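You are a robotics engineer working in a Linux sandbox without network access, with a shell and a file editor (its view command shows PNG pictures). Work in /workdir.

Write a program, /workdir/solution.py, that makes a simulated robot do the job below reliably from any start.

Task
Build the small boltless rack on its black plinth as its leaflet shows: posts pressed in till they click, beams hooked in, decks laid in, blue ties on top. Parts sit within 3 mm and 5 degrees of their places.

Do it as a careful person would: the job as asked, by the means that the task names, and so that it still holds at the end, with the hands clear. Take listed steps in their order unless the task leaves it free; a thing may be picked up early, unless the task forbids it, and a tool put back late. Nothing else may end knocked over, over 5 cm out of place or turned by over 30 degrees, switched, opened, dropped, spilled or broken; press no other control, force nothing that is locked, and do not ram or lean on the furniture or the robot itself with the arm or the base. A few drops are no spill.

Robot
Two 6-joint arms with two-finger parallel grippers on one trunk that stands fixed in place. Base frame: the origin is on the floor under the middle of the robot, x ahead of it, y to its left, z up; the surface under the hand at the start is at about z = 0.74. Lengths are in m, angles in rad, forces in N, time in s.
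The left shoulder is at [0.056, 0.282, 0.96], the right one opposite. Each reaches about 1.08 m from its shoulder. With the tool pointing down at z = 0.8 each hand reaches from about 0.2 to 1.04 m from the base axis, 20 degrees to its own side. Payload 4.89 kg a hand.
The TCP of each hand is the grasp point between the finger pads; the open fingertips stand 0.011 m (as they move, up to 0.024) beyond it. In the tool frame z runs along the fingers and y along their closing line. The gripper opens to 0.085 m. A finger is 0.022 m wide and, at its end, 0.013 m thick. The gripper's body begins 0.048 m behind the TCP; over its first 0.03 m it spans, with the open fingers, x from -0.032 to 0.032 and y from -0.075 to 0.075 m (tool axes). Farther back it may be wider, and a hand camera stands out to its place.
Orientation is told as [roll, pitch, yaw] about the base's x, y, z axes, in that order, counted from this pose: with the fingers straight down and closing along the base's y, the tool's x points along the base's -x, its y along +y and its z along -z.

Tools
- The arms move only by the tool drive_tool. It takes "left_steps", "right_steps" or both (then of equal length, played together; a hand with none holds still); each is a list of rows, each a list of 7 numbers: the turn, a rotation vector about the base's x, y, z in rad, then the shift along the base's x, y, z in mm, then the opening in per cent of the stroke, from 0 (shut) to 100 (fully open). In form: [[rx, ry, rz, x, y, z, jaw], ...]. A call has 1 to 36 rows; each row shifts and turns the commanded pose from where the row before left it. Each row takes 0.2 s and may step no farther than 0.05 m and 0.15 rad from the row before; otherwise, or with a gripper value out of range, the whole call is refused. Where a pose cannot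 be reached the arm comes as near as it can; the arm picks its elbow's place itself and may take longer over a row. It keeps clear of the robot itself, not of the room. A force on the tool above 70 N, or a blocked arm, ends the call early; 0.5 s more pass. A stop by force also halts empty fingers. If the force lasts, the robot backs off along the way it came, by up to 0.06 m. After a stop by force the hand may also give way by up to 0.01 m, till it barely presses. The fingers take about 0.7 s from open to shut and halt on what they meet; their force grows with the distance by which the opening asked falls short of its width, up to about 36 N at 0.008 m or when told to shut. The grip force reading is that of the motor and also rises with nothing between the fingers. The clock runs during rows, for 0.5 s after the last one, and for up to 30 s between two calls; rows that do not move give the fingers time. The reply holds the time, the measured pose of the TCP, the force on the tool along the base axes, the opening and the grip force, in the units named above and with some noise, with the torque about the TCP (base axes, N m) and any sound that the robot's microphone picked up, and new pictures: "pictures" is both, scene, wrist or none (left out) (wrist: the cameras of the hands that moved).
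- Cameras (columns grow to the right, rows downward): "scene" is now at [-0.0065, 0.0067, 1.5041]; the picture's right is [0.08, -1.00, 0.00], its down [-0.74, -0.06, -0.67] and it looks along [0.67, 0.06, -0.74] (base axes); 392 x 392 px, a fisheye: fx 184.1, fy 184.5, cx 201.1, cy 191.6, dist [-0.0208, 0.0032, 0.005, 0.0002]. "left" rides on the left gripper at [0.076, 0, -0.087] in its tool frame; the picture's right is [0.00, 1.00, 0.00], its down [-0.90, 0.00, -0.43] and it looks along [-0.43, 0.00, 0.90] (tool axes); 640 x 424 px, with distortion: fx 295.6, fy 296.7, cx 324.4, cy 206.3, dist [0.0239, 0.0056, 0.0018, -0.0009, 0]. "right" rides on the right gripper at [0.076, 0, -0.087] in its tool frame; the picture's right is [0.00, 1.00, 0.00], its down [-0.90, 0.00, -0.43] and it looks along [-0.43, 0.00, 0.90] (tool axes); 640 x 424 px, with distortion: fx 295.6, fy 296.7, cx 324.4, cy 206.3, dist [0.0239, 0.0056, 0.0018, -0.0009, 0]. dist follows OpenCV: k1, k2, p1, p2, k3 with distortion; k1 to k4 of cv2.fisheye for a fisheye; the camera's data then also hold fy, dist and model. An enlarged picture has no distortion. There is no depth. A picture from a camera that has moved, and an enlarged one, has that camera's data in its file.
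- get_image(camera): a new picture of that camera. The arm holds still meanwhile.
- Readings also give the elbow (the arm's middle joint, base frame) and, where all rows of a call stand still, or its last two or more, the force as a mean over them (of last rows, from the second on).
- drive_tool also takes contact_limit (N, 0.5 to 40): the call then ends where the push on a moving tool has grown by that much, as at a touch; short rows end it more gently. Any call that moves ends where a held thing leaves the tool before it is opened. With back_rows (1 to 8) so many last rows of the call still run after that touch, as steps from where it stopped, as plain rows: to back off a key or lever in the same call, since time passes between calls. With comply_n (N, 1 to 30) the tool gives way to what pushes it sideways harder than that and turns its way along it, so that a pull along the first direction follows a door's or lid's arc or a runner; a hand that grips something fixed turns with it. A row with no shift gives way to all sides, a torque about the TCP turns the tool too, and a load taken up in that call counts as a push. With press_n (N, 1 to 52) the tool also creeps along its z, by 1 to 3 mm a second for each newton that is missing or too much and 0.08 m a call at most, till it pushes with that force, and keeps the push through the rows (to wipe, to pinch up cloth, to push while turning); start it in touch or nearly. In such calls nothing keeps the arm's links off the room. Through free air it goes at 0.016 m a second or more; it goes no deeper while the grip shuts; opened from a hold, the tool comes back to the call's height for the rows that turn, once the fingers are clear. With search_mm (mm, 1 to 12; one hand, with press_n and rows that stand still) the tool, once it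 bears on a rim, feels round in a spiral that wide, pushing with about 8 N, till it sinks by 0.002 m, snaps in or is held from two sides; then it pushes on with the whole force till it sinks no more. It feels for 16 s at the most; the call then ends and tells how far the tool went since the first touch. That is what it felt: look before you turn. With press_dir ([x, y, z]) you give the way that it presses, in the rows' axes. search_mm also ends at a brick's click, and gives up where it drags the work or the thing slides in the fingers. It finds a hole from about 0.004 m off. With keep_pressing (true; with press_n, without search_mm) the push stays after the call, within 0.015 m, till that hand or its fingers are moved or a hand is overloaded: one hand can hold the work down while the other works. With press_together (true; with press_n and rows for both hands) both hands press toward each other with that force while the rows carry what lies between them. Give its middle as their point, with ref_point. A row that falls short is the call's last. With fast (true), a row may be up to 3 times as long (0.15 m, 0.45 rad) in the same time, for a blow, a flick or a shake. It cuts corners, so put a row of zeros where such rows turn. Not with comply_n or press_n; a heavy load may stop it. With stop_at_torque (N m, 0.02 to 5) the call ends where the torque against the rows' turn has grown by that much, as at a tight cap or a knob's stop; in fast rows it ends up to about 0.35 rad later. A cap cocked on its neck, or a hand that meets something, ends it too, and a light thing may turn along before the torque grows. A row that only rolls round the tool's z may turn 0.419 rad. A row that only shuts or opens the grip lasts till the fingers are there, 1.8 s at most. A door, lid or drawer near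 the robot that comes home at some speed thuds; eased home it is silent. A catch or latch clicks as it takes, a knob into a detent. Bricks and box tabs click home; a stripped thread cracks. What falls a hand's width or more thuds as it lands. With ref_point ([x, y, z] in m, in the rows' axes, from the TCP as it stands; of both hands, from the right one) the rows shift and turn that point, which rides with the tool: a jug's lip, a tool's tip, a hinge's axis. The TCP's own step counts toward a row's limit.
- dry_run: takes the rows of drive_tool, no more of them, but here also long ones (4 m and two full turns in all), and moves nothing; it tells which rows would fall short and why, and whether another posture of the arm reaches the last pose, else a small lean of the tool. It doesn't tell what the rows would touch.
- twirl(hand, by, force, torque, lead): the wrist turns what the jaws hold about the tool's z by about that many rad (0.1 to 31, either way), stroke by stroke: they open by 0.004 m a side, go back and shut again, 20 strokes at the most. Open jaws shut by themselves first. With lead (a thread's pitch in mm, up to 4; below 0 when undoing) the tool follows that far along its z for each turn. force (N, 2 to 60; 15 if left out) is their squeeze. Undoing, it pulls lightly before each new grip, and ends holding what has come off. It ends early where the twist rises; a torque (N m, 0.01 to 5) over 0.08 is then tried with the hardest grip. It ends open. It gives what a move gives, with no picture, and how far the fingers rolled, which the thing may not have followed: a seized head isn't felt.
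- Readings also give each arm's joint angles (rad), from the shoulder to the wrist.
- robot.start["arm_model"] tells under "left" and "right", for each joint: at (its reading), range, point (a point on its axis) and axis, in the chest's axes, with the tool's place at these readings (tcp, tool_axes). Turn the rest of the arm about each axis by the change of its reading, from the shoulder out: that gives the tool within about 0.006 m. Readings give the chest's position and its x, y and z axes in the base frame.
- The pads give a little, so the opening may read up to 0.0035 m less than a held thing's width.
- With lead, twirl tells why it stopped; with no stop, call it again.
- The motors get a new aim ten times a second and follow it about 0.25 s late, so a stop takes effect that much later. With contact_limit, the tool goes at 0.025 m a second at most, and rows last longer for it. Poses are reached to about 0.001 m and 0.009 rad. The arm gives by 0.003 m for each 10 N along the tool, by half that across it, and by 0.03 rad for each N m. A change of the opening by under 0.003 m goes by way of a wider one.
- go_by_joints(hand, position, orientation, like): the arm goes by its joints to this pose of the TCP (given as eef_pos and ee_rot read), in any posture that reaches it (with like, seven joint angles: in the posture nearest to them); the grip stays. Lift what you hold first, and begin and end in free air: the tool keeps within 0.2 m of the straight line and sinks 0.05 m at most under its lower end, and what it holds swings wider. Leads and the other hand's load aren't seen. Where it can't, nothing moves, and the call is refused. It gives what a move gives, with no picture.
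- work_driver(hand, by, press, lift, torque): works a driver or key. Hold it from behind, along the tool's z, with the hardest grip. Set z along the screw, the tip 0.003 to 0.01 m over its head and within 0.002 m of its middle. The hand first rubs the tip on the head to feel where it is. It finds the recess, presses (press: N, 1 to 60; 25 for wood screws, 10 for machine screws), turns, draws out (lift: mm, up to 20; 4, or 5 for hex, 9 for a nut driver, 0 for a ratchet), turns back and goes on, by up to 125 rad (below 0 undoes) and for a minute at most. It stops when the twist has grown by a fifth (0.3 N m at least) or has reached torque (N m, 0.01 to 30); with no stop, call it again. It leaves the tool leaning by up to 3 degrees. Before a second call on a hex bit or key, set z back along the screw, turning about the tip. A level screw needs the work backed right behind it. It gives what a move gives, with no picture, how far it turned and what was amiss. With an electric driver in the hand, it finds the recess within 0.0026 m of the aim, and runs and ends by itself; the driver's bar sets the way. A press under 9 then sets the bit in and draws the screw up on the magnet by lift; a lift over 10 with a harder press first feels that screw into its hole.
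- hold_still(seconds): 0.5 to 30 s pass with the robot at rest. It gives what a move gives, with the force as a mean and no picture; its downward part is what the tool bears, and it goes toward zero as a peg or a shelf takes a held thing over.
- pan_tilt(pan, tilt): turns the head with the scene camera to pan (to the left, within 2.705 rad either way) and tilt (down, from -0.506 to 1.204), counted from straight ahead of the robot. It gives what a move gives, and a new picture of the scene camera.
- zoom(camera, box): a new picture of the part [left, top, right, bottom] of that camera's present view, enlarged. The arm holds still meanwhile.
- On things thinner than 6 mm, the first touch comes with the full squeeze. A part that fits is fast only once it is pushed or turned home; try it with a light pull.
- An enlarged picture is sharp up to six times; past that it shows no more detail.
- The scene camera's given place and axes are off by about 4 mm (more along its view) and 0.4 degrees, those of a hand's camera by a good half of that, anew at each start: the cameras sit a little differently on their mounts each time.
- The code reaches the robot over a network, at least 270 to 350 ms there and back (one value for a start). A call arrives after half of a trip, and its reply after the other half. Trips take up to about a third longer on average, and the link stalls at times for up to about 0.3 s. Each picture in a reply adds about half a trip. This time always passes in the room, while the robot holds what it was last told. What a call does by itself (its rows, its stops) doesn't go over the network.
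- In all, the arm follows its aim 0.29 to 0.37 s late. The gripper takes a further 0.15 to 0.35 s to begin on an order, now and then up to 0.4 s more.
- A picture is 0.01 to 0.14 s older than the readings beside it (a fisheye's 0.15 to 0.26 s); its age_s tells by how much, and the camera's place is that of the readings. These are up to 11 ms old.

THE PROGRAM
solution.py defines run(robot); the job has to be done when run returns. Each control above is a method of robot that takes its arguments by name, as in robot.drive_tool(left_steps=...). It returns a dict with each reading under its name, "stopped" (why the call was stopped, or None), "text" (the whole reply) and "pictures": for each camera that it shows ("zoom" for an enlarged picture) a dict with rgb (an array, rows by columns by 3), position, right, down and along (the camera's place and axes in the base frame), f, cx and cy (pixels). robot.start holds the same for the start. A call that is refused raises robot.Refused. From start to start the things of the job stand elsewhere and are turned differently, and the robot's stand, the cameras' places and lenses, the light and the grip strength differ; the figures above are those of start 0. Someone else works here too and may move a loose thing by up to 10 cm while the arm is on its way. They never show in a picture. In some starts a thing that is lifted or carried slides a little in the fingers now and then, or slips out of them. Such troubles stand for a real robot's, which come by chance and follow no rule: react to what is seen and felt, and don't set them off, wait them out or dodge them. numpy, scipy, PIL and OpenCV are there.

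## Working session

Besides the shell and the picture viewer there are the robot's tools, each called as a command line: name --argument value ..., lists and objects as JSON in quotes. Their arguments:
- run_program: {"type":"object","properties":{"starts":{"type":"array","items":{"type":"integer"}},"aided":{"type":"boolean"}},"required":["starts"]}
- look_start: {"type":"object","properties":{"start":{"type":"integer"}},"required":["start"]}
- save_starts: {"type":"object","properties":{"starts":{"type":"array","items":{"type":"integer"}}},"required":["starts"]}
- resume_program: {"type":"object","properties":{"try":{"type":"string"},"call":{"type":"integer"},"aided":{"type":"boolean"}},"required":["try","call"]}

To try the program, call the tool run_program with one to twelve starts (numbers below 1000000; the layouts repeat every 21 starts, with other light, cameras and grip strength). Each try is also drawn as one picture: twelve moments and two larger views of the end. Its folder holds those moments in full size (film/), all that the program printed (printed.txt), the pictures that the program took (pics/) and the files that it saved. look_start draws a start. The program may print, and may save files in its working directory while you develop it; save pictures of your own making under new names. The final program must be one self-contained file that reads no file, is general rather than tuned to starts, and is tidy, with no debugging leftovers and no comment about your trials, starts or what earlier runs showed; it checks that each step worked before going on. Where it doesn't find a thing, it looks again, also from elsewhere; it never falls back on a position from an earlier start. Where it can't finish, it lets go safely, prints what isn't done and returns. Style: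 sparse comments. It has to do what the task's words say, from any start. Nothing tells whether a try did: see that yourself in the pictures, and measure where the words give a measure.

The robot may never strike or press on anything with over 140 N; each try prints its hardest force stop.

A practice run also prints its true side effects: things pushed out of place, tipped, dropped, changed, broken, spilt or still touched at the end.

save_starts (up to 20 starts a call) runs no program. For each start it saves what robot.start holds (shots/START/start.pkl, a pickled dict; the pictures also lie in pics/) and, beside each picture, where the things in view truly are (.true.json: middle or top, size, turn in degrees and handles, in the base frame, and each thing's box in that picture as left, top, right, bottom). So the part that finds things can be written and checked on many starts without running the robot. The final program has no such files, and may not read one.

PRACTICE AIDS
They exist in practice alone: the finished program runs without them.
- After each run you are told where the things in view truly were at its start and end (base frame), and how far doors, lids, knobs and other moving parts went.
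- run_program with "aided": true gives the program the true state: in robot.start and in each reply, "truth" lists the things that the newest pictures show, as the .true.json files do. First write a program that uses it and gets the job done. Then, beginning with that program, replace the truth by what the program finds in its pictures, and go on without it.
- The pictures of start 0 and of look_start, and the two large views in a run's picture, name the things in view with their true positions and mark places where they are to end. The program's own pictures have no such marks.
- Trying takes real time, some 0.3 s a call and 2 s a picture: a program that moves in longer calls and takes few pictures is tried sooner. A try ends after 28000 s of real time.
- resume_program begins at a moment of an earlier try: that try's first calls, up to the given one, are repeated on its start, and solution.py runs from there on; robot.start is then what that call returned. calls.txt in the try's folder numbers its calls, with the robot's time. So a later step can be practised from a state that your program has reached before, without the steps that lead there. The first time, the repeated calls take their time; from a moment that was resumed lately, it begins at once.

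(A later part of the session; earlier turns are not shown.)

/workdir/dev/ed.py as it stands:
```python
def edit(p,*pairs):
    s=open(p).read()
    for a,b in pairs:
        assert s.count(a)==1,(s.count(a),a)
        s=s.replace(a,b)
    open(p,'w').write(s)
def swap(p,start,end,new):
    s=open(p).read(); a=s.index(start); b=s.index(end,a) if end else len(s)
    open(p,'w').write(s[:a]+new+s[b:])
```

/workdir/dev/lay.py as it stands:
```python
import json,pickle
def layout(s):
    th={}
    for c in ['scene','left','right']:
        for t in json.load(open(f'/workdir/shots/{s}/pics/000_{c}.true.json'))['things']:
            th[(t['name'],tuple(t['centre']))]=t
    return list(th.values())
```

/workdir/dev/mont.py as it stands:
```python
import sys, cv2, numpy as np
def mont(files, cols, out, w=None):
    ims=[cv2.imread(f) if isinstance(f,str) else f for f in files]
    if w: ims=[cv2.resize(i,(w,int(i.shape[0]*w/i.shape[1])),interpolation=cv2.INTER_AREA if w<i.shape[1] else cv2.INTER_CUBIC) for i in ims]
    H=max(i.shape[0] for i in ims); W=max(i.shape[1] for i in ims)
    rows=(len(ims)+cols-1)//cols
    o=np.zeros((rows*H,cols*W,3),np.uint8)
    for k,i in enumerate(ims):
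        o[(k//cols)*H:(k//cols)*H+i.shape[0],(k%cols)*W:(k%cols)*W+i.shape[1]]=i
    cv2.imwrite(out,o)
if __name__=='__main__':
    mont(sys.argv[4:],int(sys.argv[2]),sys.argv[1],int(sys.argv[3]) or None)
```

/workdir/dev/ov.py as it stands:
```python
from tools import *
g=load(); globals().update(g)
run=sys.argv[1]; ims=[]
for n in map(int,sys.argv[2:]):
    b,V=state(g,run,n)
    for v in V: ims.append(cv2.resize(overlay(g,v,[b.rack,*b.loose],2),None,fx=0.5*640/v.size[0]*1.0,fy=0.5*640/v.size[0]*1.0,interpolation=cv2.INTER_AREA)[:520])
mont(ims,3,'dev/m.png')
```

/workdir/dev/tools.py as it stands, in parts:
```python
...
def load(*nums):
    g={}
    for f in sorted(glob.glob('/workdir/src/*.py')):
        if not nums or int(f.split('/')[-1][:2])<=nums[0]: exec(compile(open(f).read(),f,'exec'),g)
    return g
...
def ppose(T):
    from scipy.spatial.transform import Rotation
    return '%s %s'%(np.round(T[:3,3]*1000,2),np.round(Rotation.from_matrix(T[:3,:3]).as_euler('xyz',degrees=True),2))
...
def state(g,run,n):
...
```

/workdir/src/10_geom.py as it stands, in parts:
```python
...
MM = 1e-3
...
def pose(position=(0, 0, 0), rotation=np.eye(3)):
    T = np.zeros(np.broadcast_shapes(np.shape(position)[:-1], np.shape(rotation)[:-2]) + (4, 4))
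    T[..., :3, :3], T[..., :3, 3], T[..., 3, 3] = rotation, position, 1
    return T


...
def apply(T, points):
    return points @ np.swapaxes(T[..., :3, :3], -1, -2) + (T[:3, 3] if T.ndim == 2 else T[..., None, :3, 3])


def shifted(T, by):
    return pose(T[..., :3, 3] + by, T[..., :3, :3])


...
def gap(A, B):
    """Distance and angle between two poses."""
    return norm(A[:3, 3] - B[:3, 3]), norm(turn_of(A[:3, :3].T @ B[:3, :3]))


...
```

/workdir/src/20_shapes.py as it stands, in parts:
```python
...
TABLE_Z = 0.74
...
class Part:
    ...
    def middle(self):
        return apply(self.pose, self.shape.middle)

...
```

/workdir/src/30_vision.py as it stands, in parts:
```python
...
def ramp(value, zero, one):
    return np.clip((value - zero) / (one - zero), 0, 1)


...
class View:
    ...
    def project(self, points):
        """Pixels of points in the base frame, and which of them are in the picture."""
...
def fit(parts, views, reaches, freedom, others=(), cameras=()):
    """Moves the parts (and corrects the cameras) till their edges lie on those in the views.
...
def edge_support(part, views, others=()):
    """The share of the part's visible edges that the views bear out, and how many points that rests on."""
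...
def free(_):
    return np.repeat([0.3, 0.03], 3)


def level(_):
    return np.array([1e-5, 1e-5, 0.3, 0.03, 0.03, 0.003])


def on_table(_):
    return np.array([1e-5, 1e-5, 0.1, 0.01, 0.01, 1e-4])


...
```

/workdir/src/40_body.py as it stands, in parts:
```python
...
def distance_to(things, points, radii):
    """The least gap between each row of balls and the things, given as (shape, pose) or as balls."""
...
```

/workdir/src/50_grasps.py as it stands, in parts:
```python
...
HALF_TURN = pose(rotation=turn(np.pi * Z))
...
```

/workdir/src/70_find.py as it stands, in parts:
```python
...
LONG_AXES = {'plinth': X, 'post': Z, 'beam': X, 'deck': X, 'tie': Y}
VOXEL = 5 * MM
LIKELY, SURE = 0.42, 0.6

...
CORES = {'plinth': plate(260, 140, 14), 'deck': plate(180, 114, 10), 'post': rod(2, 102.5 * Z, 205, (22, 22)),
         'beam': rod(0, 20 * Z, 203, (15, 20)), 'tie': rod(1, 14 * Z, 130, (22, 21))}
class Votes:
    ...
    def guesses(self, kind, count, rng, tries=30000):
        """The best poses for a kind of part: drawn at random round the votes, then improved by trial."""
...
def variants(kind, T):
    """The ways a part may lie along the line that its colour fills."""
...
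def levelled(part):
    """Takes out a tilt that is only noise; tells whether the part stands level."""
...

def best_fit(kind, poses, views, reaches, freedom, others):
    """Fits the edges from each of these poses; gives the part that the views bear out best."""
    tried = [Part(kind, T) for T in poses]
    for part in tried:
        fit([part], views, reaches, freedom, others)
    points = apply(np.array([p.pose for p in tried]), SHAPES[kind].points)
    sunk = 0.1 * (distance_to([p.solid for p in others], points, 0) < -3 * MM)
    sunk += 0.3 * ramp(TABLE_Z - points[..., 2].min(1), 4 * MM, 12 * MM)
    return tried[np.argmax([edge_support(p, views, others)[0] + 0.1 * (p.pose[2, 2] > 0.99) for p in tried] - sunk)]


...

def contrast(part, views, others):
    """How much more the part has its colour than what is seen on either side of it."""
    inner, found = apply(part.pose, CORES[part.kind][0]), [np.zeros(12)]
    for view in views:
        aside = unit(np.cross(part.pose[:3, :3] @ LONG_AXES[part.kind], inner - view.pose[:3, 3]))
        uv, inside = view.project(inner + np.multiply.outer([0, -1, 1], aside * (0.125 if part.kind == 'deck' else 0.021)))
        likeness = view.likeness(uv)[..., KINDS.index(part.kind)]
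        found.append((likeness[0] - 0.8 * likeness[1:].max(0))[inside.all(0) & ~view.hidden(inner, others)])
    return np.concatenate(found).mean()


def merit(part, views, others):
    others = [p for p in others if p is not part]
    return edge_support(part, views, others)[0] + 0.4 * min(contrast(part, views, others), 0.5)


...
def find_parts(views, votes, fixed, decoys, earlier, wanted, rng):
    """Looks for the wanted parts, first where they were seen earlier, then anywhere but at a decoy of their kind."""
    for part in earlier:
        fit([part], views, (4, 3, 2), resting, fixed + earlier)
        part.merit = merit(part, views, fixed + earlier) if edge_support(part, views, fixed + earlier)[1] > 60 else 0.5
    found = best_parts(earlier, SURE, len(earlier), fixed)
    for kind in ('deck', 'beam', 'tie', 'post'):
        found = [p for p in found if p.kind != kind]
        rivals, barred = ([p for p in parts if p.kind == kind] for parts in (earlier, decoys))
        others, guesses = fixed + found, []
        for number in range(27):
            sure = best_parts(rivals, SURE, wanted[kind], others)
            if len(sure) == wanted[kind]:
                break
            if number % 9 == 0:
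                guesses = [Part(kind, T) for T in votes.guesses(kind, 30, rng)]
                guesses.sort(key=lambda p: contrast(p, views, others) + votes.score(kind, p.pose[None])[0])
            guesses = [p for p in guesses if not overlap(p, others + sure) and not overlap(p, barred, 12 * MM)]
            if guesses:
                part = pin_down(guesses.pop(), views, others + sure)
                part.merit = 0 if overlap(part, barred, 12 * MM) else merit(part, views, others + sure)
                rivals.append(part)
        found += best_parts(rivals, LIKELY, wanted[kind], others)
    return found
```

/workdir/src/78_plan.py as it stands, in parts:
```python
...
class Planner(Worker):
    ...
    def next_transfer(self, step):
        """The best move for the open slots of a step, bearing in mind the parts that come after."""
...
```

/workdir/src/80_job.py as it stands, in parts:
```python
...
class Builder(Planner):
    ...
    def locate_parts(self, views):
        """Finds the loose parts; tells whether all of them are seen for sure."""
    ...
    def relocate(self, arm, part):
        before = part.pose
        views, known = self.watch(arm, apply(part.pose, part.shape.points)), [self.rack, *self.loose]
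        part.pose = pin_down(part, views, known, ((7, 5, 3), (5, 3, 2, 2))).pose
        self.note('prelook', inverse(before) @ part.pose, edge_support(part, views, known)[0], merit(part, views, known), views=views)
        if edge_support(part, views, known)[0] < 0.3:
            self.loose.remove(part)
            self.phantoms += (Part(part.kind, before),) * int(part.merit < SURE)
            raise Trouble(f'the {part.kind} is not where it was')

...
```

```bash
cd /workdir; cat runs/029_start49/log.txt | cut -c1-250; cat runs/029_start49/printed.txt | tail; tail -5 runs/029_start49/calls.txt; ls -la runs/029_start49; echo; grep -E "transfer|onward|TROUBLE|survey" runs/029_start61/log.txt | cut -c1-250; free -m; uptime
```

```text
36 118.7 s drive_tool
37 123.5 s drive_tool
38 124.6 s drive_tool
39 128.2 s drive_tool
40 129.3 s drive_tool
total 1084
drwxr-xr-x  4 agent agent   4096 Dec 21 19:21 .
drwxr-xr-x 89 agent agent   4096 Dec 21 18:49 ..
-rw-r--r--  1 agent agent    795 Jan  1  1970 calls.txt
drwxr-xr-x  2 agent agent   4096 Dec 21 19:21 film
-rw-r--r--  1 agent agent 979864 Jan  1  1970 film.png
-rw-r--r--  1 agent agent      0 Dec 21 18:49 log.txt
drwxr-xr-x  2 agent agent   4096 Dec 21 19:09 pics
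-rw-r--r--  1 agent agent      0 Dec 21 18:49 printed.txt
-rw-r--r--  1 agent agent 102432 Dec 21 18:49 solution.py

  40 131 survey 0 20 d 0.83 d 0.57 b 0.85 b 0.73 b 0.69 b 0.68 t 0.83 t 0.74 p 0.69 p 0.64 p 0.62 p 0.61 v0
40 131 transfer far right post right cost 0.3 from [792.4 260.1 740.0|-0.0 0.0 132.1] grasp [0.0 6.7 199.7|110.4 110.4 -29.6] twist 0 lean 0 tool [935.5 -95.7 955.5|-0.0 -30.0 -0.1]
67 220 transfer near right post right cost 0.3 from [776.3 171.5 739.9|0.0 -0.0 -86.6] grasp [0.0 -3.5 201.0|-119.3 119.3 15.7] twist 0 lean 0 tool [834.9 -96.1 956.8|-0.0 -15.0 -0.0]
102 293 transfer far left post left cost 0.2 from [749.7 335.3 739.8|0.0 -0.0 149.5] grasp [0.0 3.5 201.0|119.3 119.3 -15.7] twist 0 lean 0 tool [939.4 123.5 956.7|-0.0 -15.0 -0.1]
133 371 transfer near left post left cost 0.1 from [843.2 183.1 740.2|-0.0 -0.0 -30.8] grasp [0.0 0.0 201.5|127.3 -127.3 0.0] twist 0 lean 0 tool [838.6 124.9 957.2|0.0 0.0 0.0]
164 461 transfer lower far beam left cost 4.4 from [728.9 15.2 748.5|-0.0 -0.0 -90.2] grasp [-17.4 0.0 32.7|-0.0 -160.0 -0.0] twist 0 lean 12 tool [937.7 -2.3 869.0|-24.8 6.3 86.5]
212 605 transfer lower near beam right cost 0.3 from [774.2 25.6 743.5|-0.0 -0.0 -101.0] grasp [-2.3 0.0 33.3|179.3 -0.0 15.7] twist 0 lean 0 tool [838.5 12.7 870.2|7.9 7.9 -89.7]
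219 643 transfer HANDOVER beam right cost 4.1 from [772.3 28.8 784.5|-112.0 139.2 -7.9] grasp [55.5 0.0 1.8|46.6 -0.0 -173.9] twist 0 lean 91 tool [714.6 -48.6 1109.7|59.7 -46.9 121.9] taker [2.3 0.0 33.3|-0.0 -170.0 -0.0] [705.7 -16.3 1057.8|-24.4 -
225 680 transfer lower near beam right cost 0.3 from [774.8 25.8 744.7|0.7 -5.3 -102.4] grasp [-2.3 0.0 33.3|179.3 -0.0 15.7] twist 0 lean 0 tool [838.5 12.7 870.2|7.9 7.9 -89.7]
231 711 transfer HANDOVER beam right cost 3.6 from [771.9 29.0 784.9|-111.8 138.9 -8.2] grasp [51.7 0.0 8.3|0.0 -30.0 -0.0] twist 0 lean 84 tool [704.8 -32.4 1038.2|34.1 58.2 -38.8] taker [3.0 0.0 37.2|-0.0 -170.0 -0.0] [687.2 -3.1 993.0|-25.5 -72.6 
236 745 transfer lower near beam right cost 0.3 from [774.6 25.9 744.8|0.5 -5.2 -102.5] grasp [-2.3 0.0 33.3|179.3 -0.0 15.7] twist 0 lean 0 tool [838.5 12.7 870.2|7.9 7.9 -89.7]
241 774 transfer HANDOVER beam right cost 4.3 from [771.9 29.0 785.0|-111.9 138.9 -8.2] grasp [53.7 0.0 4.8|0.0 -30.0 -0.0] twist 0 lean 71 tool [677.7 -28.3 1046.9|85.4 34.9 -91.7] taker [-37.7 0.0 31.9|-0.0 -152.0 -0.0] [720.4 11.5 971.5|-38.8 -36.
246 806 transfer lower near beam right cost 0.3 from [774.8 25.6 744.4|0.3 -5.0 -102.5] grasp [-2.3 0.0 33.3|179.3 -0.0 15.7] twist 0 lean 0 tool [838.5 12.7 870.2|7.9 7.9 -89.7]
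251 829 transfer HANDOVER beam left cost 3.3 from [772.0 28.7 784.7|-111.9 138.9 -8.1] grasp [51.7 0.0 8.3|0.0 -30.0 -0.0] twist 0 lean 104 tool [697.9 17.3 1088.9|-26.8 40.2 51.9] taker [2.3 0.0 33.3|-0.0 -170.0 -0.0] [694.6 4.4 1035.2|43.2 -87.2 46
258 885 transfer lower near beam right cost 0.3 from [774.2 26.4 743.3|-1.5 -2.1 -102.6] grasp [-2.3 0.0 33.3|179.3 -0.0 15.7] twist 0 lean 0 tool [838.5 12.7 870.2|7.9 7.9 -89.7]
265 927 transfer HANDOVER beam left cost 3.8 from [772.4 29.0 784.8|-111.9 139.1 -7.9] grasp [51.7 0.0 8.3|46.6 -0.0 -173.9] twist 0 lean 96 tool [712.7 41.0 1029.9|-55.1 -40.4 -122.6] taker [-16.0 0.0 36.4|-0.0 -160.0 -0.0] [710.2 16.4 960.8|24.8 -7
272 982 transfer lower near beam right cost 0.3 from [774.2 26.0 742.8|-0.0 -0.0 -101.9] grasp [-2.3 0.0 33.3|179.3 -0.0 15.7] twist 0 lean 0 tool [838.5 12.7 870.2|7.9 7.9 -89.7]
279 1022 transfer HANDOVER beam left cost 3.8 from [772.1 28.5 784.8|-111.9 139.1 -8.0] grasp [51.7 0.0 8.3|0.0 -30.0 -0.0] twist 0 lean 99 tool [668.9 -1.7 1013.4|-31.9 43.3 22.9] taker [-17.4 0.0 32.7|-0.0 -160.0 -0.0] [671.1 -28.6 945.3|7.8 -81.5 
286 1078 transfer lower near beam right cost 0.3 from [773.8 26.4 744.0|-1.6 -2.2 -102.4] grasp [-2.3 0.0 33.3|179.3 -0.0 15.7] twist 0 lean 0 tool [838.5 12.7 870.2|7.9 7.9 -89.7]
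293 1115 transfer HANDOVER beam right cost 4.1 from [772.2 28.7 784.9|-112.0 139.1 -7.8] grasp [51.7 0.0 8.3|46.6 -0.0 -173.9] twist 0 lean 101 tool [689.2 -82.3 1140.0|51.5 -33.1 123.9] taker [-37.7 0.0 31.9|-0.0 -152.0 -0.0] [694.6 -70.7 1048.4|-25
299 1164 transfer lower near beam right cost 0.3 from [774.7 25.8 744.9|0.8 -5.3 -102.4] grasp [-2.3 0.0 33.3|179.3 -0.0 15.7] twist 0 lean 0 tool [838.5 12.7 870.2|7.9 7.9 -89.7]
305 1200 transfer HANDOVER beam left cost 4.1 from [771.8 29.5 785.3|-111.8 139.0 -8.1] grasp [51.7 0.0 8.3|0.0 -30.0 -0.0] twist 0 lean 78 tool [684.7 -51.0 1041.3|-87.0 6.7 96.7] taker [-37.7 0.0 31.9|-0.0 -152.0 -0.0] [741.1 -54.8 968.1|46.2 -54.0
312 1246 transfer lower near beam right cost 0.3 from [773.7 26.9 744.6|-0.0 -0.0 -102.1] grasp [-2.3 0.0 33.3|179.3 -0.0 15.7] twist 0 lean 0 tool [838.5 12.7 870.2|7.9 7.9 -89.7]
319 1282 transfer HANDOVER beam left cost 4.1 from [772.3 28.5 784.5|-112.0 139.2 -7.8] grasp [51.7 0.0 8.3|46.6 -0.0 -173.9] twist 0 lean 66 tool [678.9 12.2 1108.2|-32.5 -79.5 -40.3] taker [-37.7 0.0 31.9|-0.0 -152.0 -0.0] [720.2 -27.9 1035.9|42.9 
326 1333 transfer lower near beam right cost 0.3 from [774.2 26.2 742.9|-0.0 -0.0 -102.1] grasp [-2.3 0.0 33.3|179.3 -0.0 15.7] twist 0 lean 0 tool [838.5 12.7 870.2|7.9 7.9 -89.7]
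333 1378 transfer HANDOVER beam left cost 3.7 from [772.2 28.5 784.7|-112.0 139.2 -8.0] grasp [53.7 0.0 4.8|46.6 -0.0 -173.9] twist 0 lean 107 tool [697.4 27.2 1069.2|-43.9 -26.8 -115.5] taker [2.3 0.0 33.3|-0.0 -170.0 -0.0] [692.7 16.3 1011.7|48.2 -
340 1431 transfer lower near beam right cost 0.3 from [774.1 26.0 743.2|-0.0 -0.0 -101.9] grasp [-2.3 0.0 33.3|179.3 -0.0 15.7] twist 0 lean 0 tool [838.5 12.7 870.2|7.9 7.9 -89.7]
347 1470 transfer HANDOVER beam right cost 3.9 from [772.2 28.8 784.8|-112.0 139.2 -7.9] grasp [51.7 0.0 8.3|46.6 -0.0 -173.9] twist 0 lean 95 tool [676.2 36.0 1015.6|60.1 -32.4 120.9] taker [2.3 0.0 33.3|-0.0 -170.0 -0.0] [665.6 53.7 964.3|-33.2 -81
353 1514 transfer lower near beam right cost 0.3 from [774.8 25.7 744.6|0.6 -5.3 -102.4] grasp [-2.3 0.0 33.3|179.3 -0.0 15.7] twist 0 lean 0 tool [838.5 12.7 870.2|7.9 7.9 -89.7]
359 1547 transfer HANDOVER beam left cost 3.9 from [772.1 28.8 784.8|-111.9 139.1 -8.0] grasp [51.7 0.0 8.3|46.6 -0.0 -173.9] twist 0 lean 48 tool [713.4 -16.5 1060.3|-47.1 -94.1 -42.1] taker [-16.0 0.0 36.4|-0.0 -160.0 -0.0] [752.2 -70.1 1028.5|29.0
366 1598 transfer lower near beam right cost 0.3 from [774.1 26.0 743.5|-0.0 -0.0 -102.0] grasp [-2.3 0.0 33.3|179.3 -0.0 15.7] twist 0 lean 0 tool [838.5 12.7 870.2|7.9 7.9 -89.7]
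373 1631 transfer HANDOVER beam right cost 4.7 from [772.3 28.3 784.5|-112.0 139.2 -7.8] grasp [53.7 0.0 4.8|46.6 -0.0 -173.9] twist 0 lean 95 tool [660.9 40.2 1072.4|62.6 -31.9 124.4] taker [-17.4 0.0 32.7|-0.0 -160.0 -0.0] [649.6 60.2 999.5|-25.1 -
406 1754 onward lower near beam left cost 0.2 from [668.1 38.6 1023.5|-36.6 -89.5 -41.2] grasp [-17.4 -0.0 32.7|-0.0 -160.0 -0.0] twist 0 lean 0 tool [837.3 -2.2 869.6|-15.7 15.7 88.9]
TROUBLE 407 the beam slipped out of the fingers
  445 1925 survey 5 20 d 0.81 d 0.56 b 0.90 b 0.86 b 0.75 t 0.76 t 0.75 v51
445 1925 transfer HANDOVER beam left cost 4.5 from [850.1 31.6 762.1|-54.4 -91.3 88.9] grasp [50.0 -21.0 20.0|-90.0 -0.0 -0.0] twist 0 lean 40 tool [669.8 74.5 1032.7|-55.0 -0.0 -35.8] taker [-2.3 0.0 33.3|179.3 -0.0 15.7] [700.8 27.0 1044.5|34.1 -15
476 2054 onward lower near beam right cost 0.2 from [714.9 43.3 1016.6|-33.2 -42.7 145.7] grasp [-2.3 -0.0 33.3|179.3 -0.0 15.7] twist 0 lean 0 tool [837.9 11.3 870.1|7.9 7.8 -89.9]
509 2137 transfer lower deck left cost 0.1 from [722.8 -236.2 740.6|0.0 0.0 88.5] grasp [0.0 2.3 39.2|122.0 122.0 -10.7] twist 0 lean 0 tool [887.7 13.7 895.0|-0.0 -10.0 -0.1]
550 2259 transfer upper far beam left cost 3.2 from [614.9 30.6 740.9|0.0 -0.0 -97.0] grasp [32.3 0.0 34.2|-0.0 -144.0 -0.0] twist 0 lean 4 tool [940.8 47.7 941.1|-31.1 25.1 85.5]
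596 2393 transfer upper near beam left cost 0.3 from [663.9 28.0 748.7|0.0 -0.0 87.5] grasp [2.3 0.0 33.3|-0.0 -170.0 -0.0] twist 0 lean 0 tool [838.5 17.8 940.3|-7.8 7.9 89.7]
               total        used        free      shared  buff/cache   available
Mem:            3987         370        3487          13         355        3616
Swap:              0           0           0
 20:10:49 up  3:40,  0 users,  load average: 0.36, 0.32, 0.77
```

```bash
cd /workdir; for r in runs/029*; do echo $r $(stat -c %y $r/solution.py | cut -c12-19) log $(stat -c %y $r/log.txt | cut -c12-19) v0 $(stat -c %y $r/v000.pkl 2>/dev/null| cut -c12-19) pics $(stat -c %y $r/pics | cut -c12-19) film $(stat -c %y $r/film | cut -c12-19); done; ls -la --time-style=full-iso runs/029_start49/pics | head -30; cat runs/029_start49/calls.txt | tr '\n' ';'; sed -n '/^212 605/,/^241 774/p' runs/029_start61/log.txt | cut -c1-200; dmesg 2>/dev/null | tail -5
```

```text
runs/029_start49 18:49:13 log 18:49:19 v0 pics 19:09:33 film 19:21:47
runs/029_start52 18:48:30 log 19:49:23 v0 18:56:31 pics 19:49:09 film 19:50:43
runs/029_start53 18:49:05 log 19:33:38 v0 18:57:29 pics 19:33:16 film 19:35:20
runs/029_start56 18:48:33 log 19:40:35 v0 19:03:49 pics 19:40:12 film 19:41:39
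runs/029_start57 18:48:32 log 19:39:35 v0 18:56:51 pics 19:39:11 film 19:40:47
runs/029_start58 18:49:09 log 19:44:00 v0 19:06:48 pics 19:43:37 film 19:45:01
runs/029_start59 18:49:13 log 19:31:34 v0 18:57:42 pics 19:31:16 film 19:32:24
runs/029_start61 18:48:32 log 20:08:46 v0 19:14:46 pics 20:08:43 film 20:09:54
total 7792
drwxr-xr-x 2 agent agent   4096 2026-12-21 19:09:33.263407909 +0000 .
drwxr-xr-x 4 agent agent   4096 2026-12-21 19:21:47.095658150 +0000 ..
-rw-r--r-- 1 agent agent    273 1970-01-01 00:00:00.000000000 +0000 000_left.json
-rw-r--r-- 1 agent agent 308585 1970-01-01 00:00:00.000000000 +0000 000_left.png
-rw-r--r-- 1 agent agent    274 1970-01-01 00:00:00.000000000 +0000 000_right.json
-rw-r--r-- 1 agent agent 325582 1970-01-01 00:00:00.000000000 +0000 000_right.png
-rw-r--r-- 1 agent agent    274 1970-01-01 00:00:00.000000000 +0000 000_scene.json
-rw-r--r-- 1 agent agent 190368 1970-01-01 00:00:00.000000000 +0000 000_scene.png
-rw-r--r-- 1 agent agent    271 1970-01-01 00:00:00.000000000 +0000 004_scene.json
-rw-r--r-- 1 agent agent 188798 1970-01-01 00:00:00.000000000 +0000 004_scene.png
-rw-r--r-- 1 agent agent    196 1970-01-01 00:00:00.000000000 +0000 005_zoom.json
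-rw-r--r-- 1 agent agent 208629 1970-01-01 00:00:00.000000000 +0000 005_zoom.png
-rw-r--r-- 1 agent agent    277 1970-01-01 00:00:00.000000000 +0000 006_left.json
-rw-r--r-- 1 agent agent 318763 1970-01-01 00:00:00.000000000 +0000 006_left.png
-rw-r--r-- 1 agent agent    276 1970-01-01 00:00:00.000000000 +0000 007_right.json
-rw-r--r-- 1 agent agent 367940 1970-01-01 00:00:00.000000000 +0000 007_right.png
-rw-r--r-- 1 agent agent    196 1970-01-01 00:00:00.000000000 +0000 008_zoom.json
-rw-r--r-- 1 agent agent 194229 1970-01-01 00:00:00.000000000 +0000 008_zoom.png
-rw-r--r-- 1 agent agent    195 1970-01-01 00:00:00.000000000 +0000 010_zoom.json
-rw-r--r-- 1 agent agent 202358 1970-01-01 00:00:00.000000000 +0000 010_zoom.png
-rw-r--r-- 1 agent agent    196 1970-01-01 00:00:00.000000000 +0000 011_zoom.json
-rw-r--r-- 1 agent agent 190372 1970-01-01 00:00:00.000000000 +0000 011_zoom.png
-rw-r--r-- 1 agent agent    274 1970-01-01 00:00:00.000000000 +0000 014_left.json
-rw-r--r-- 1 agent agent 316299 1970-01-01 00:00:00.000000000 +0000 014_left.png
-rw-r--r-- 1 agent agent    275 1970-01-01 00:00:00.000000000 +0000 017_left.json
-rw-r--r-- 1 agent agent 339370 1970-01-01 00:00:00.000000000 +0000 017_left.png
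-rw-r--r-- 1 agent agent    276 1970-01-01 00:00:00.000000000 +0000 020_left.json
-rw-r--r-- 1 agent agent 318547 1970-01-01 00:00:00.000000000 +0000 020_left.png
-rw-r--r-- 1 agent agent    276 1970-01-01 00:00:00.000000000 +0000 023_left.json
1 4.1 s drive_tool;2 7.7 s drive_tool;3 9.1 s pan_tilt;4 9.6 s zoom;5 10.9 s drive_tool;6 12.3 s drive_tool;7 14.2 s zoom;8 14.7 s zoom;9 15.2 s zoom;10 19.6 s drive_tool;11 20.8 s drive_tool;12 25.3 s drive_tool;13 26.4 s drive_tool;14 33.4 s drive_tool;15 34.5 s drive_tool;16 41.2 s drive_tool;17 42.4 s drive_tool;18 46.3 s drive_tool;19 47.5 s drive_tool;20 51.4 s drive_tool;21 52.5 s drive_tool;22 56.5 s drive_tool;23 57.6 s drive_tool;24 88.1 s zoom;25 88.6 s zoom;26 89.1 s zoom;27 94.4 s drive_tool;28 95.6 s drive_tool;29 100.6 s drive_tool;30 101.7 s drive_tool;31 106.1 s drive_tool;32 107.2 s drive_tool;33 111.4 s drive_tool;34 112.5 s drive_tool;35 117.6 s drive_tool;36 118.7 s drive_tool;37 123.5 s drive_tool;38 124.6 s drive_tool;39 128.2 s drive_tool;40 129.3 s drive_tool;212 605 transfer lower near beam right cost 0.3 from [774.2 25.6 743.5|-0.0 -0.0 -101.0] grasp [-2.3 0.0 33.3|179.3 -0.0 15.7] twist 0 lean 0 tool [838.5 12.7 870.2|7.9 7.9 -89.7]
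  219 643 prelook [-2.7 -2.4 41.0|-175.3 2.1 -3.6] 0.70 0.90 v23
219 643 transfer HANDOVER beam right cost 4.1 from [772.3 28.8 784.5|-112.0 139.2 -7.9] grasp [55.5 0.0 1.8|46.6 -0.0 -173.9] twist 0 lean 91 tool [714.6 -48.6 1109.7|59.7 -46.9 121.9] taker [2.3 0.0 
  225 680 prelook [0.8 0.2 40.0|179.3 0.1 -0.3] 0.78 0.98 v24
225 680 transfer lower near beam right cost 0.3 from [774.8 25.8 744.7|0.7 -5.3 -102.4] grasp [-2.3 0.0 33.3|179.3 -0.0 15.7] twist 0 lean 0 tool [838.5 12.7 870.2|7.9 7.9 -89.7]
  231 711 prelook [-0.8 -0.6 40.5|-178.9 -0.2 0.4] 0.69 0.89 v25
231 711 transfer HANDOVER beam right cost 3.6 from [771.9 29.0 784.9|-111.8 138.9 -8.2] grasp [51.7 0.0 8.3|0.0 -30.0 -0.0] twist 0 lean 84 tool [704.8 -32.4 1038.2|34.1 58.2 -38.8] taker [3.0 0.0 37.
  236 745 prelook [0.9 0.2 40.3|178.8 0.3 -0.6] 0.76 0.96 v26
236 745 transfer lower near beam right cost 0.3 from [774.6 25.9 744.8|0.5 -5.2 -102.5] grasp [-2.3 0.0 33.3|179.3 -0.0 15.7] twist 0 lean 0 tool [838.5 12.7 870.2|7.9 7.9 -89.7]
  241 774 prelook [-0.6 -0.7 40.4|-178.8 -0.3 0.6] 0.69 0.89 v27
241 774 transfer HANDOVER beam right cost 4.3 from [771.9 29.0 785.0|-111.9 138.9 -8.2] grasp [53.7 0.0 4.8|0.0 -30.0 -0.0] twist 0 lean 71 tool [677.7 -28.3 1046.9|85.4 34.9 -91.7] taker [-37.7 0.0 3
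```

```bash
cd /workdir/dev; cat > q12.py <<'E'
from tools import *
import resource,cProfile,pstats
g=load(); globals().update(g)
def rss(): return resource.getrusage(resource.RUSAGE_SELF).ru_maxrss/1024
for a in sys.argv[1:]:
    run,n=a.split(':'); print('base',rss()); b,V=state(g,run,int(n)); t0=time.process_time(); print('views',len(V),[tuple(v.size) for v in V][:5],rss())
    b.loose=[]; b.rig.cameras=[]
    for arm in b.rig.arms: arm.load=None
    pr=cProfile.Profile(); pr.enable()
    b.locate_parts(V)
    pr.disable()
    print(a,'%.0fs'%(time.process_time()-t0),*['%s %.2f'%(p.kind[0],p.merit) for p in b.loose],rss(),[sorted(v.slopes) for v in V])
    pstats.Stats(pr).sort_stats('cumtime').print_stats(28)
    t0=time.process_time(); t=b.next_transfer([s for s in b.step if s not in b.built]); print(time.process_time()-t0,rss())
E
timeout 500 python3 -u q12.py 029_start61:0 | cut -c1-170; cat ../runs/029_start49/pics/014_left.json; echo; cat ../runs/029_start49/pics/008_zoom.json; ls ../runs/029_start49/pics/*.png | xargs -n1 basename | tr '\n' ' '
```

```text
base 96.31640625
views 20 [(np.int64(392), np.int64(392)), (np.int64(392), np.int64(392)), (np.int64(392), np.int64(392)), (np.int64(640), np.int64(424)), (np.int64(640), np.int64(424))] 
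029_start61:0 341s d 0.83 d 0.54 b 0.85 b 0.72 b 0.68 b 0.67 t 0.80 t 0.71 p 0.68 p 0.62 p 0.62 p 0.60 670.27734375 [[0.5, 1.0, 2.0], [0.5, 1.0], [0.5, 1.0, 2.0], [0.5, 1
         55403846 function calls (55403818 primitive calls) in 342.865 seconds

   Ordered by: cumulative time
   List reduced from 281 to 28 due to restriction <28>

   ncalls  tottime  percall  cumtime  percall filename:lineno(function)
        1    0.001    0.001  342.865  342.865 /workdir/src/80_job.py:92(locate_parts)
        1    0.018    0.018  324.928  324.928 /workdir/src/70_find.py:209(find_parts)
       44    0.011    0.000  298.211    6.778 /workdir/src/70_find.py:160(pin_down)
      132    0.052    0.000  297.824    2.256 /workdir/src/70_find.py:145(best_fit)
      697    6.093    0.009  244.951    0.351 /workdir/src/30_vision.py:163(fit)
    39035   15.593    0.000  191.098    0.005 /workdir/src/30_vision.py:121(__init__)
    43775   30.045    0.001  118.648    0.003 /workdir/src/30_vision.py:69(hidden)
    34524   20.297    0.001  101.787    0.003 /workdir/src/30_vision.py:141(search)
      740    0.558    0.001   69.630    0.094 /workdir/src/30_vision.py:209(edge_support)
    83710   16.575    0.000   39.203    0.000 /workdir/src/30_vision.py:53(project)
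   103572    6.384    0.000   33.250    0.000 /workdir/src/30_vision.py:151(<genexpr>)
   406785   21.468    0.000   32.044    0.000 /workdir/src/20_shapes.py:39(hides)
    34524    8.356    0.000   30.033    0.001 /workdir/src/30_vision.py:99(edge_strength)
    73788   17.890    0.000   29.168    0.000 /workdir/src/30_vision.py:84(likeness)
   552037    8.224    0.000   25.032    0.000 /workdir/src/10_geom.py:38(inverse)
   936495    5.349    0.000   22.313    0.000 /workdir/src/10_geom.py:56(dot)
   991657   17.948    0.000   21.520    0.000 /workdir/src/10_geom.py:43(apply)
   790016    9.304    0.000   21.367    0.000 /workdir/src/10_geom.py:24(pose)
   697419    3.321    0.000   21.292    0.000 /workdir/src/10_geom.py:60(norm)
   232132    2.380    0.000   20.313    0.000 /workdir/src/30_vision.py:49(pose)
   232132    1.133    0.000   17.933    0.000 /workdir/src/30_vision.py:18(correction)
  1986674   16.882    0.000   16.882    0.000 {method 'reduce' of 'numpy.ufunc' objects}
   103572    0.211    0.000   14.387    0.000 /workdir/src/30_vision.py:106(<genexpr>)
   936495   14.238    0.000   14.238    0.000 {built-in method numpy._core._multiarray_umath.c_einsum}
    69048    1.108    0.000   14.176    0.000 /workdir/src/30_vision.py:111(sample)


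10.135641716999999 670.27734375
{"position": [0.6735, 0.1408, 1.1994], "right": [0.0945, 0.9955, 0.0001], "down": [0.8417, -0.08, 0.534], "along": [0.5317, -0.0504, -0.8455], "f": 295.6, "cx": 324.4, "cy": 206.3, "fy": 296.7, "dist": [0.0239, 0.0056, 0.0018, -0.0009, 0], "model": "radial", "age_s": 0.119}
{"position": [-0.0013, 0.0005, 1.5129], "right": [0.0056, -1.0, 0.0], "down": [-0.6653, -0.0037, -0.7465], "along": [0.7465, 0.0042, -0.6653], "f": 941.9, "cx": 313.5, "cy": 191.1, "age_s": 0.198}000_left.png 000_right.png 000_scene.png 004_scene.png 005_zoom.png 006_left.png 007_right.png 008_zoom.png 010_zoom.png 011_zoom.png 014_left.png 017_left.png 020_left.png 023_left.png 025_right.png 028_right.png 031_right.png 032_zoom.png 034_zoom.png 035_zoom.png 038_left.png 041_left.png 044_left.png 046_left.png 049_right.png 052_right.png 054_right.png 
```

```bash
cd /workdir; python3 dev/ov.py 029_start61 23 24; cd dev; cat > q13.py <<'E'
from tools import *
g=load(); globals().update(g)
b0,V0=state(g,'029_start61',24)
up=[p for p in b0.loose if p.kind=='beam' and abs(p.middle[0]-0.773)<0.01][0]; print(ppose(up.pose))
for n in (23,24,25,29):
    b,V=state(g,'029_start61',n)
    p=[p for p in b.loose if p.kind=='beam' and abs(p.middle[0]-0.773)<0.01][0]
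    others=[b.rack]+[q for q in b.loose if q is not p]
    print(n,ppose(p.pose),edge_support(p,V,others))
    for name,fr in (('rest',resting),('free',free)):
        q=Part('beam',up.pose); fit([q],V,(5,3,2,2),fr,others); print('  ',name,ppose(q.pose),edge_support(q,V,others),[np.round(edge_support(q,[v],others),2) for v in V])
E
python3 q13.py
```

```text
[774.76  25.79 744.65] [   3.97   -2.43 -102.55]
23 [772.29  28.77 784.51] [-175.34   -2.27 -102.47] (np.float64(0.6995110657633904), np.float64(408.80000000000007))
   rest [774.72  26.04 744.75] [   4.03   -2.3  -102.49] (np.float64(0.8036999488516737), np.float64(397.0000000000001)) [array([  0.85, 108.  ]), array([  0.72, 158.8 ]), array([  0.87, 130.2 ])]
   free [774.72  26.04 744.75] [   4.03   -2.3  -102.49] (np.float64(0.8036999488516737), np.float64(397.0000000000001)) [array([  0.85, 108.  ]), array([  0.72, 158.8 ]), array([  0.87, 130.2 ])]
24 [774.76  25.79 744.65] [   3.97   -2.43 -102.55] (np.float64(0.7783888219687083), np.float64(418.20000000000005))
   rest [774.76  25.75 744.66] [   4.01   -2.42 -102.54] (np.float64(0.7787231008625116), np.float64(418.20000000000005)) [array([  0.83, 107.  ]), array([  0.63, 145.2 ]), array([  0.88, 166.  ])]
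   free [774.76  25.75 744.66] [   4.01   -2.42 -102.54] (np.float64(0.7787231008625116), np.float64(418.20000000000005)) [array([  0.83, 107.  ]), array([  0.63, 145.2 ]), array([  0.88, 166.  ])]
25 [771.93  28.95 784.91] [-174.98   -2.16 -102.43] (np.float64(0.6831267908455548), np.float64(382.6))
   rest [774.59  26.38 745.15] [   4.2    -2.21 -102.45] (np.float64(0.7849500268190053), np.float64(368.6)) [array([  0.86, 109.  ]), array([  0.66, 145.8 ]), array([  0.87, 113.8 ])]
   free [774.59  26.38 745.15] [   4.2    -2.21 -102.45] (np.float64(0.7849500268190053), np.float64(368.6)) [array([  0.86, 109.  ]), array([  0.66, 145.8 ]), array([  0.87, 113.8 ])]
29 [772.04  28.72 784.68] [-175.03   -2.13 -102.38] (np.float64(0.6924379557906132), np.float64(387.80000000000007))
   rest [774.76  26.11 744.84] [   4.26   -2.19 -102.43] (np.float64(0.8031479408914062), np.float64(377.40000000000003)) [array([  0.86, 109.  ]), array([  0.71, 150.8 ]), array([  0.87, 117.6 ])]
   free [774.76  26.11 744.84] [   4.26   -2.19 -102.43] (np.float64(0.8031479408914062), np.float64(377.40000000000003)) [array([  0.86, 109.  ]), array([  0.71, 150.8 ]), array([  0.87, 117.6 ])]
```

View /workdir/dev/m.png

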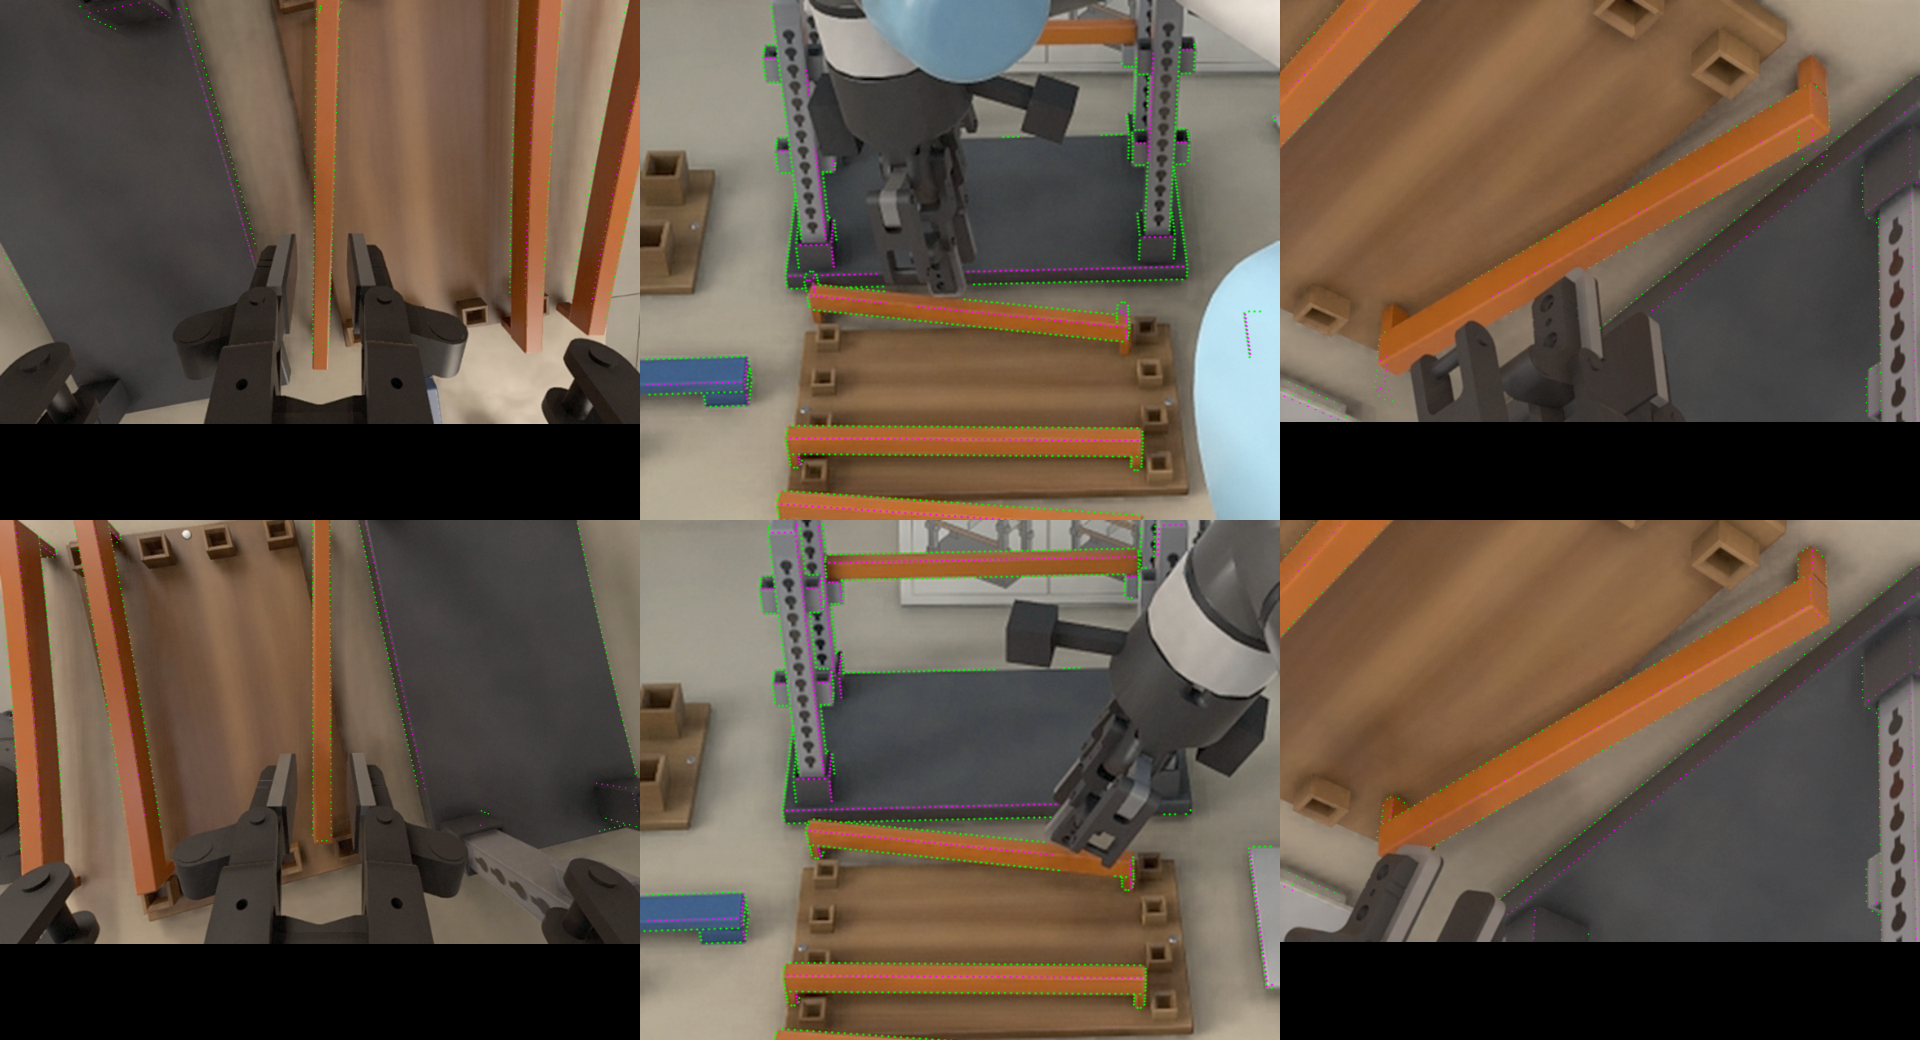

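```bash
cd /workdir/dev; python3 - <<'E'
from ed import edit, swap
swap('/workdir/src/70_find.py','def best_fit(kind','def contrast(part','''def appeal(part, views, others):
    """How well the views bear a pose out, and how plausible it is."""
    points = apply(part.pose, part.shape.points)
    sunk = 0.1 * (distance_to([p.solid for p in others], points, 0) < -3 * MM)
    sunk += 0.3 * ramp(TABLE_Z - points[:, 2].min(), 4 * MM, 12 * MM)
    return edge_support(part, views, others)[0] + 0.1 * (part.pose[2, 2] > 0.98) - sunk


def best_fit(kind, poses, views, reaches, freedom, others):
    """Fits the edges from each of these poses; gives the part with the most appeal."""
    tried = [Part(kind, T) for T in poses]
    for part in tried:
        fit([part], views, reaches, freedom, others)
    return max(tried, key=lambda part: appeal(part, views, others))


def resting(part):
    return on_table(part) if part.kind == 'plinth' else level(part) if levelled(part) else free(part)


def pin_down(guess, views, others, *stages):
    """The exact pose of a part that is known roughly; it counts as level unless it fits much better aslant."""
    kind, best, others = guess.kind, guess, [p for p in others if p is not guess]
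    views = [v for v in views if v.project(apply(guess.pose, CORES[kind][0]))[1].mean() > 0.2]
    for reaches in stages:
        T = best.pose
        poses = [shifted(T, s * 9 * MM * T[:3, :3] @ LONG_AXES[kind]) for s in (0, -1, 1)] + variants(kind, T)
        best = best_fit(kind, poses, views, reaches, resting, others)
    if len(stages) > 1:
        aslant = best_fit(kind, [best.pose] + variants(kind, best.pose)[:kind != 'post'], views, stages[-1], free, others)
        if appeal(aslant, views, others) > appeal(best, views, others) + 0.03:
            best = aslant
    return Part(kind, min((best.pose, best.pose @ HALF_TURN), key=lambda twin: gap(twin, guess.pose)[1]))


''')
edit('/workdir/src/70_find.py',
 ('''                part = pin_down(guesses.pop(), views, others + sure)
''','''                part = pin_down(guesses.pop(), views, others + sure, (9, 6, 4))
                STAT.append([kind, number, merit(part, views, others + sure)])  #DEV
                if merit(part, views, others + sure) > PROMISING:
                    part = pin_down(part, views, others + sure, (6, 4, 3), (5, 4, 3, 2))
                STAT[-1] += [merit(part, views, others + sure), part]  #DEV
'''),
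 ("LIKELY, SURE = 0.42, 0.6","PROMISING, LIKELY, SURE = 0.2, 0.42, 0.6\nSTAT = []  #DEV"))
edit('/workdir/src/80_job.py',("((7, 5, 3), (5, 3, 2, 2))).pose","(7, 5, 3), (5, 3, 2, 2)).pose"))
E
for r in ../runs/02[6789]*; do echo $(basename $r) $(grep -E " survey " $r/log.txt | awk '{print $NF}' | while read v; do f=$r/$(printf 'v%03d.pkl' ${v#v}); [ -s $f ] && echo -n "${v#v} "; done); done; grep -h "MISSED" ../runs/02[67]*/log.txt | wc -l
```

```text
026_start105 91 97
026_start106 65 67 74 76 79 81 83
026_start107
026_start109 73 74 76 78 80 82 84
027_start105 0 2 4 14 16 18 20 22 24 26
027_start113 0 16
027_start123 0 18 34 36 38 39 40 41
028_start45 0 63
028_start46 0 67
028_start47 0 63
028_start48 0 63
028_start50 0 66
028_start54 0 54 65
029_start49
029_start52 0 10 18 31 55 78
029_start53 0 48 65
029_start56 0 63
029_start57 0 2 67
029_start58 0 66
029_start59 0 63
029_start61 0 51
15
```

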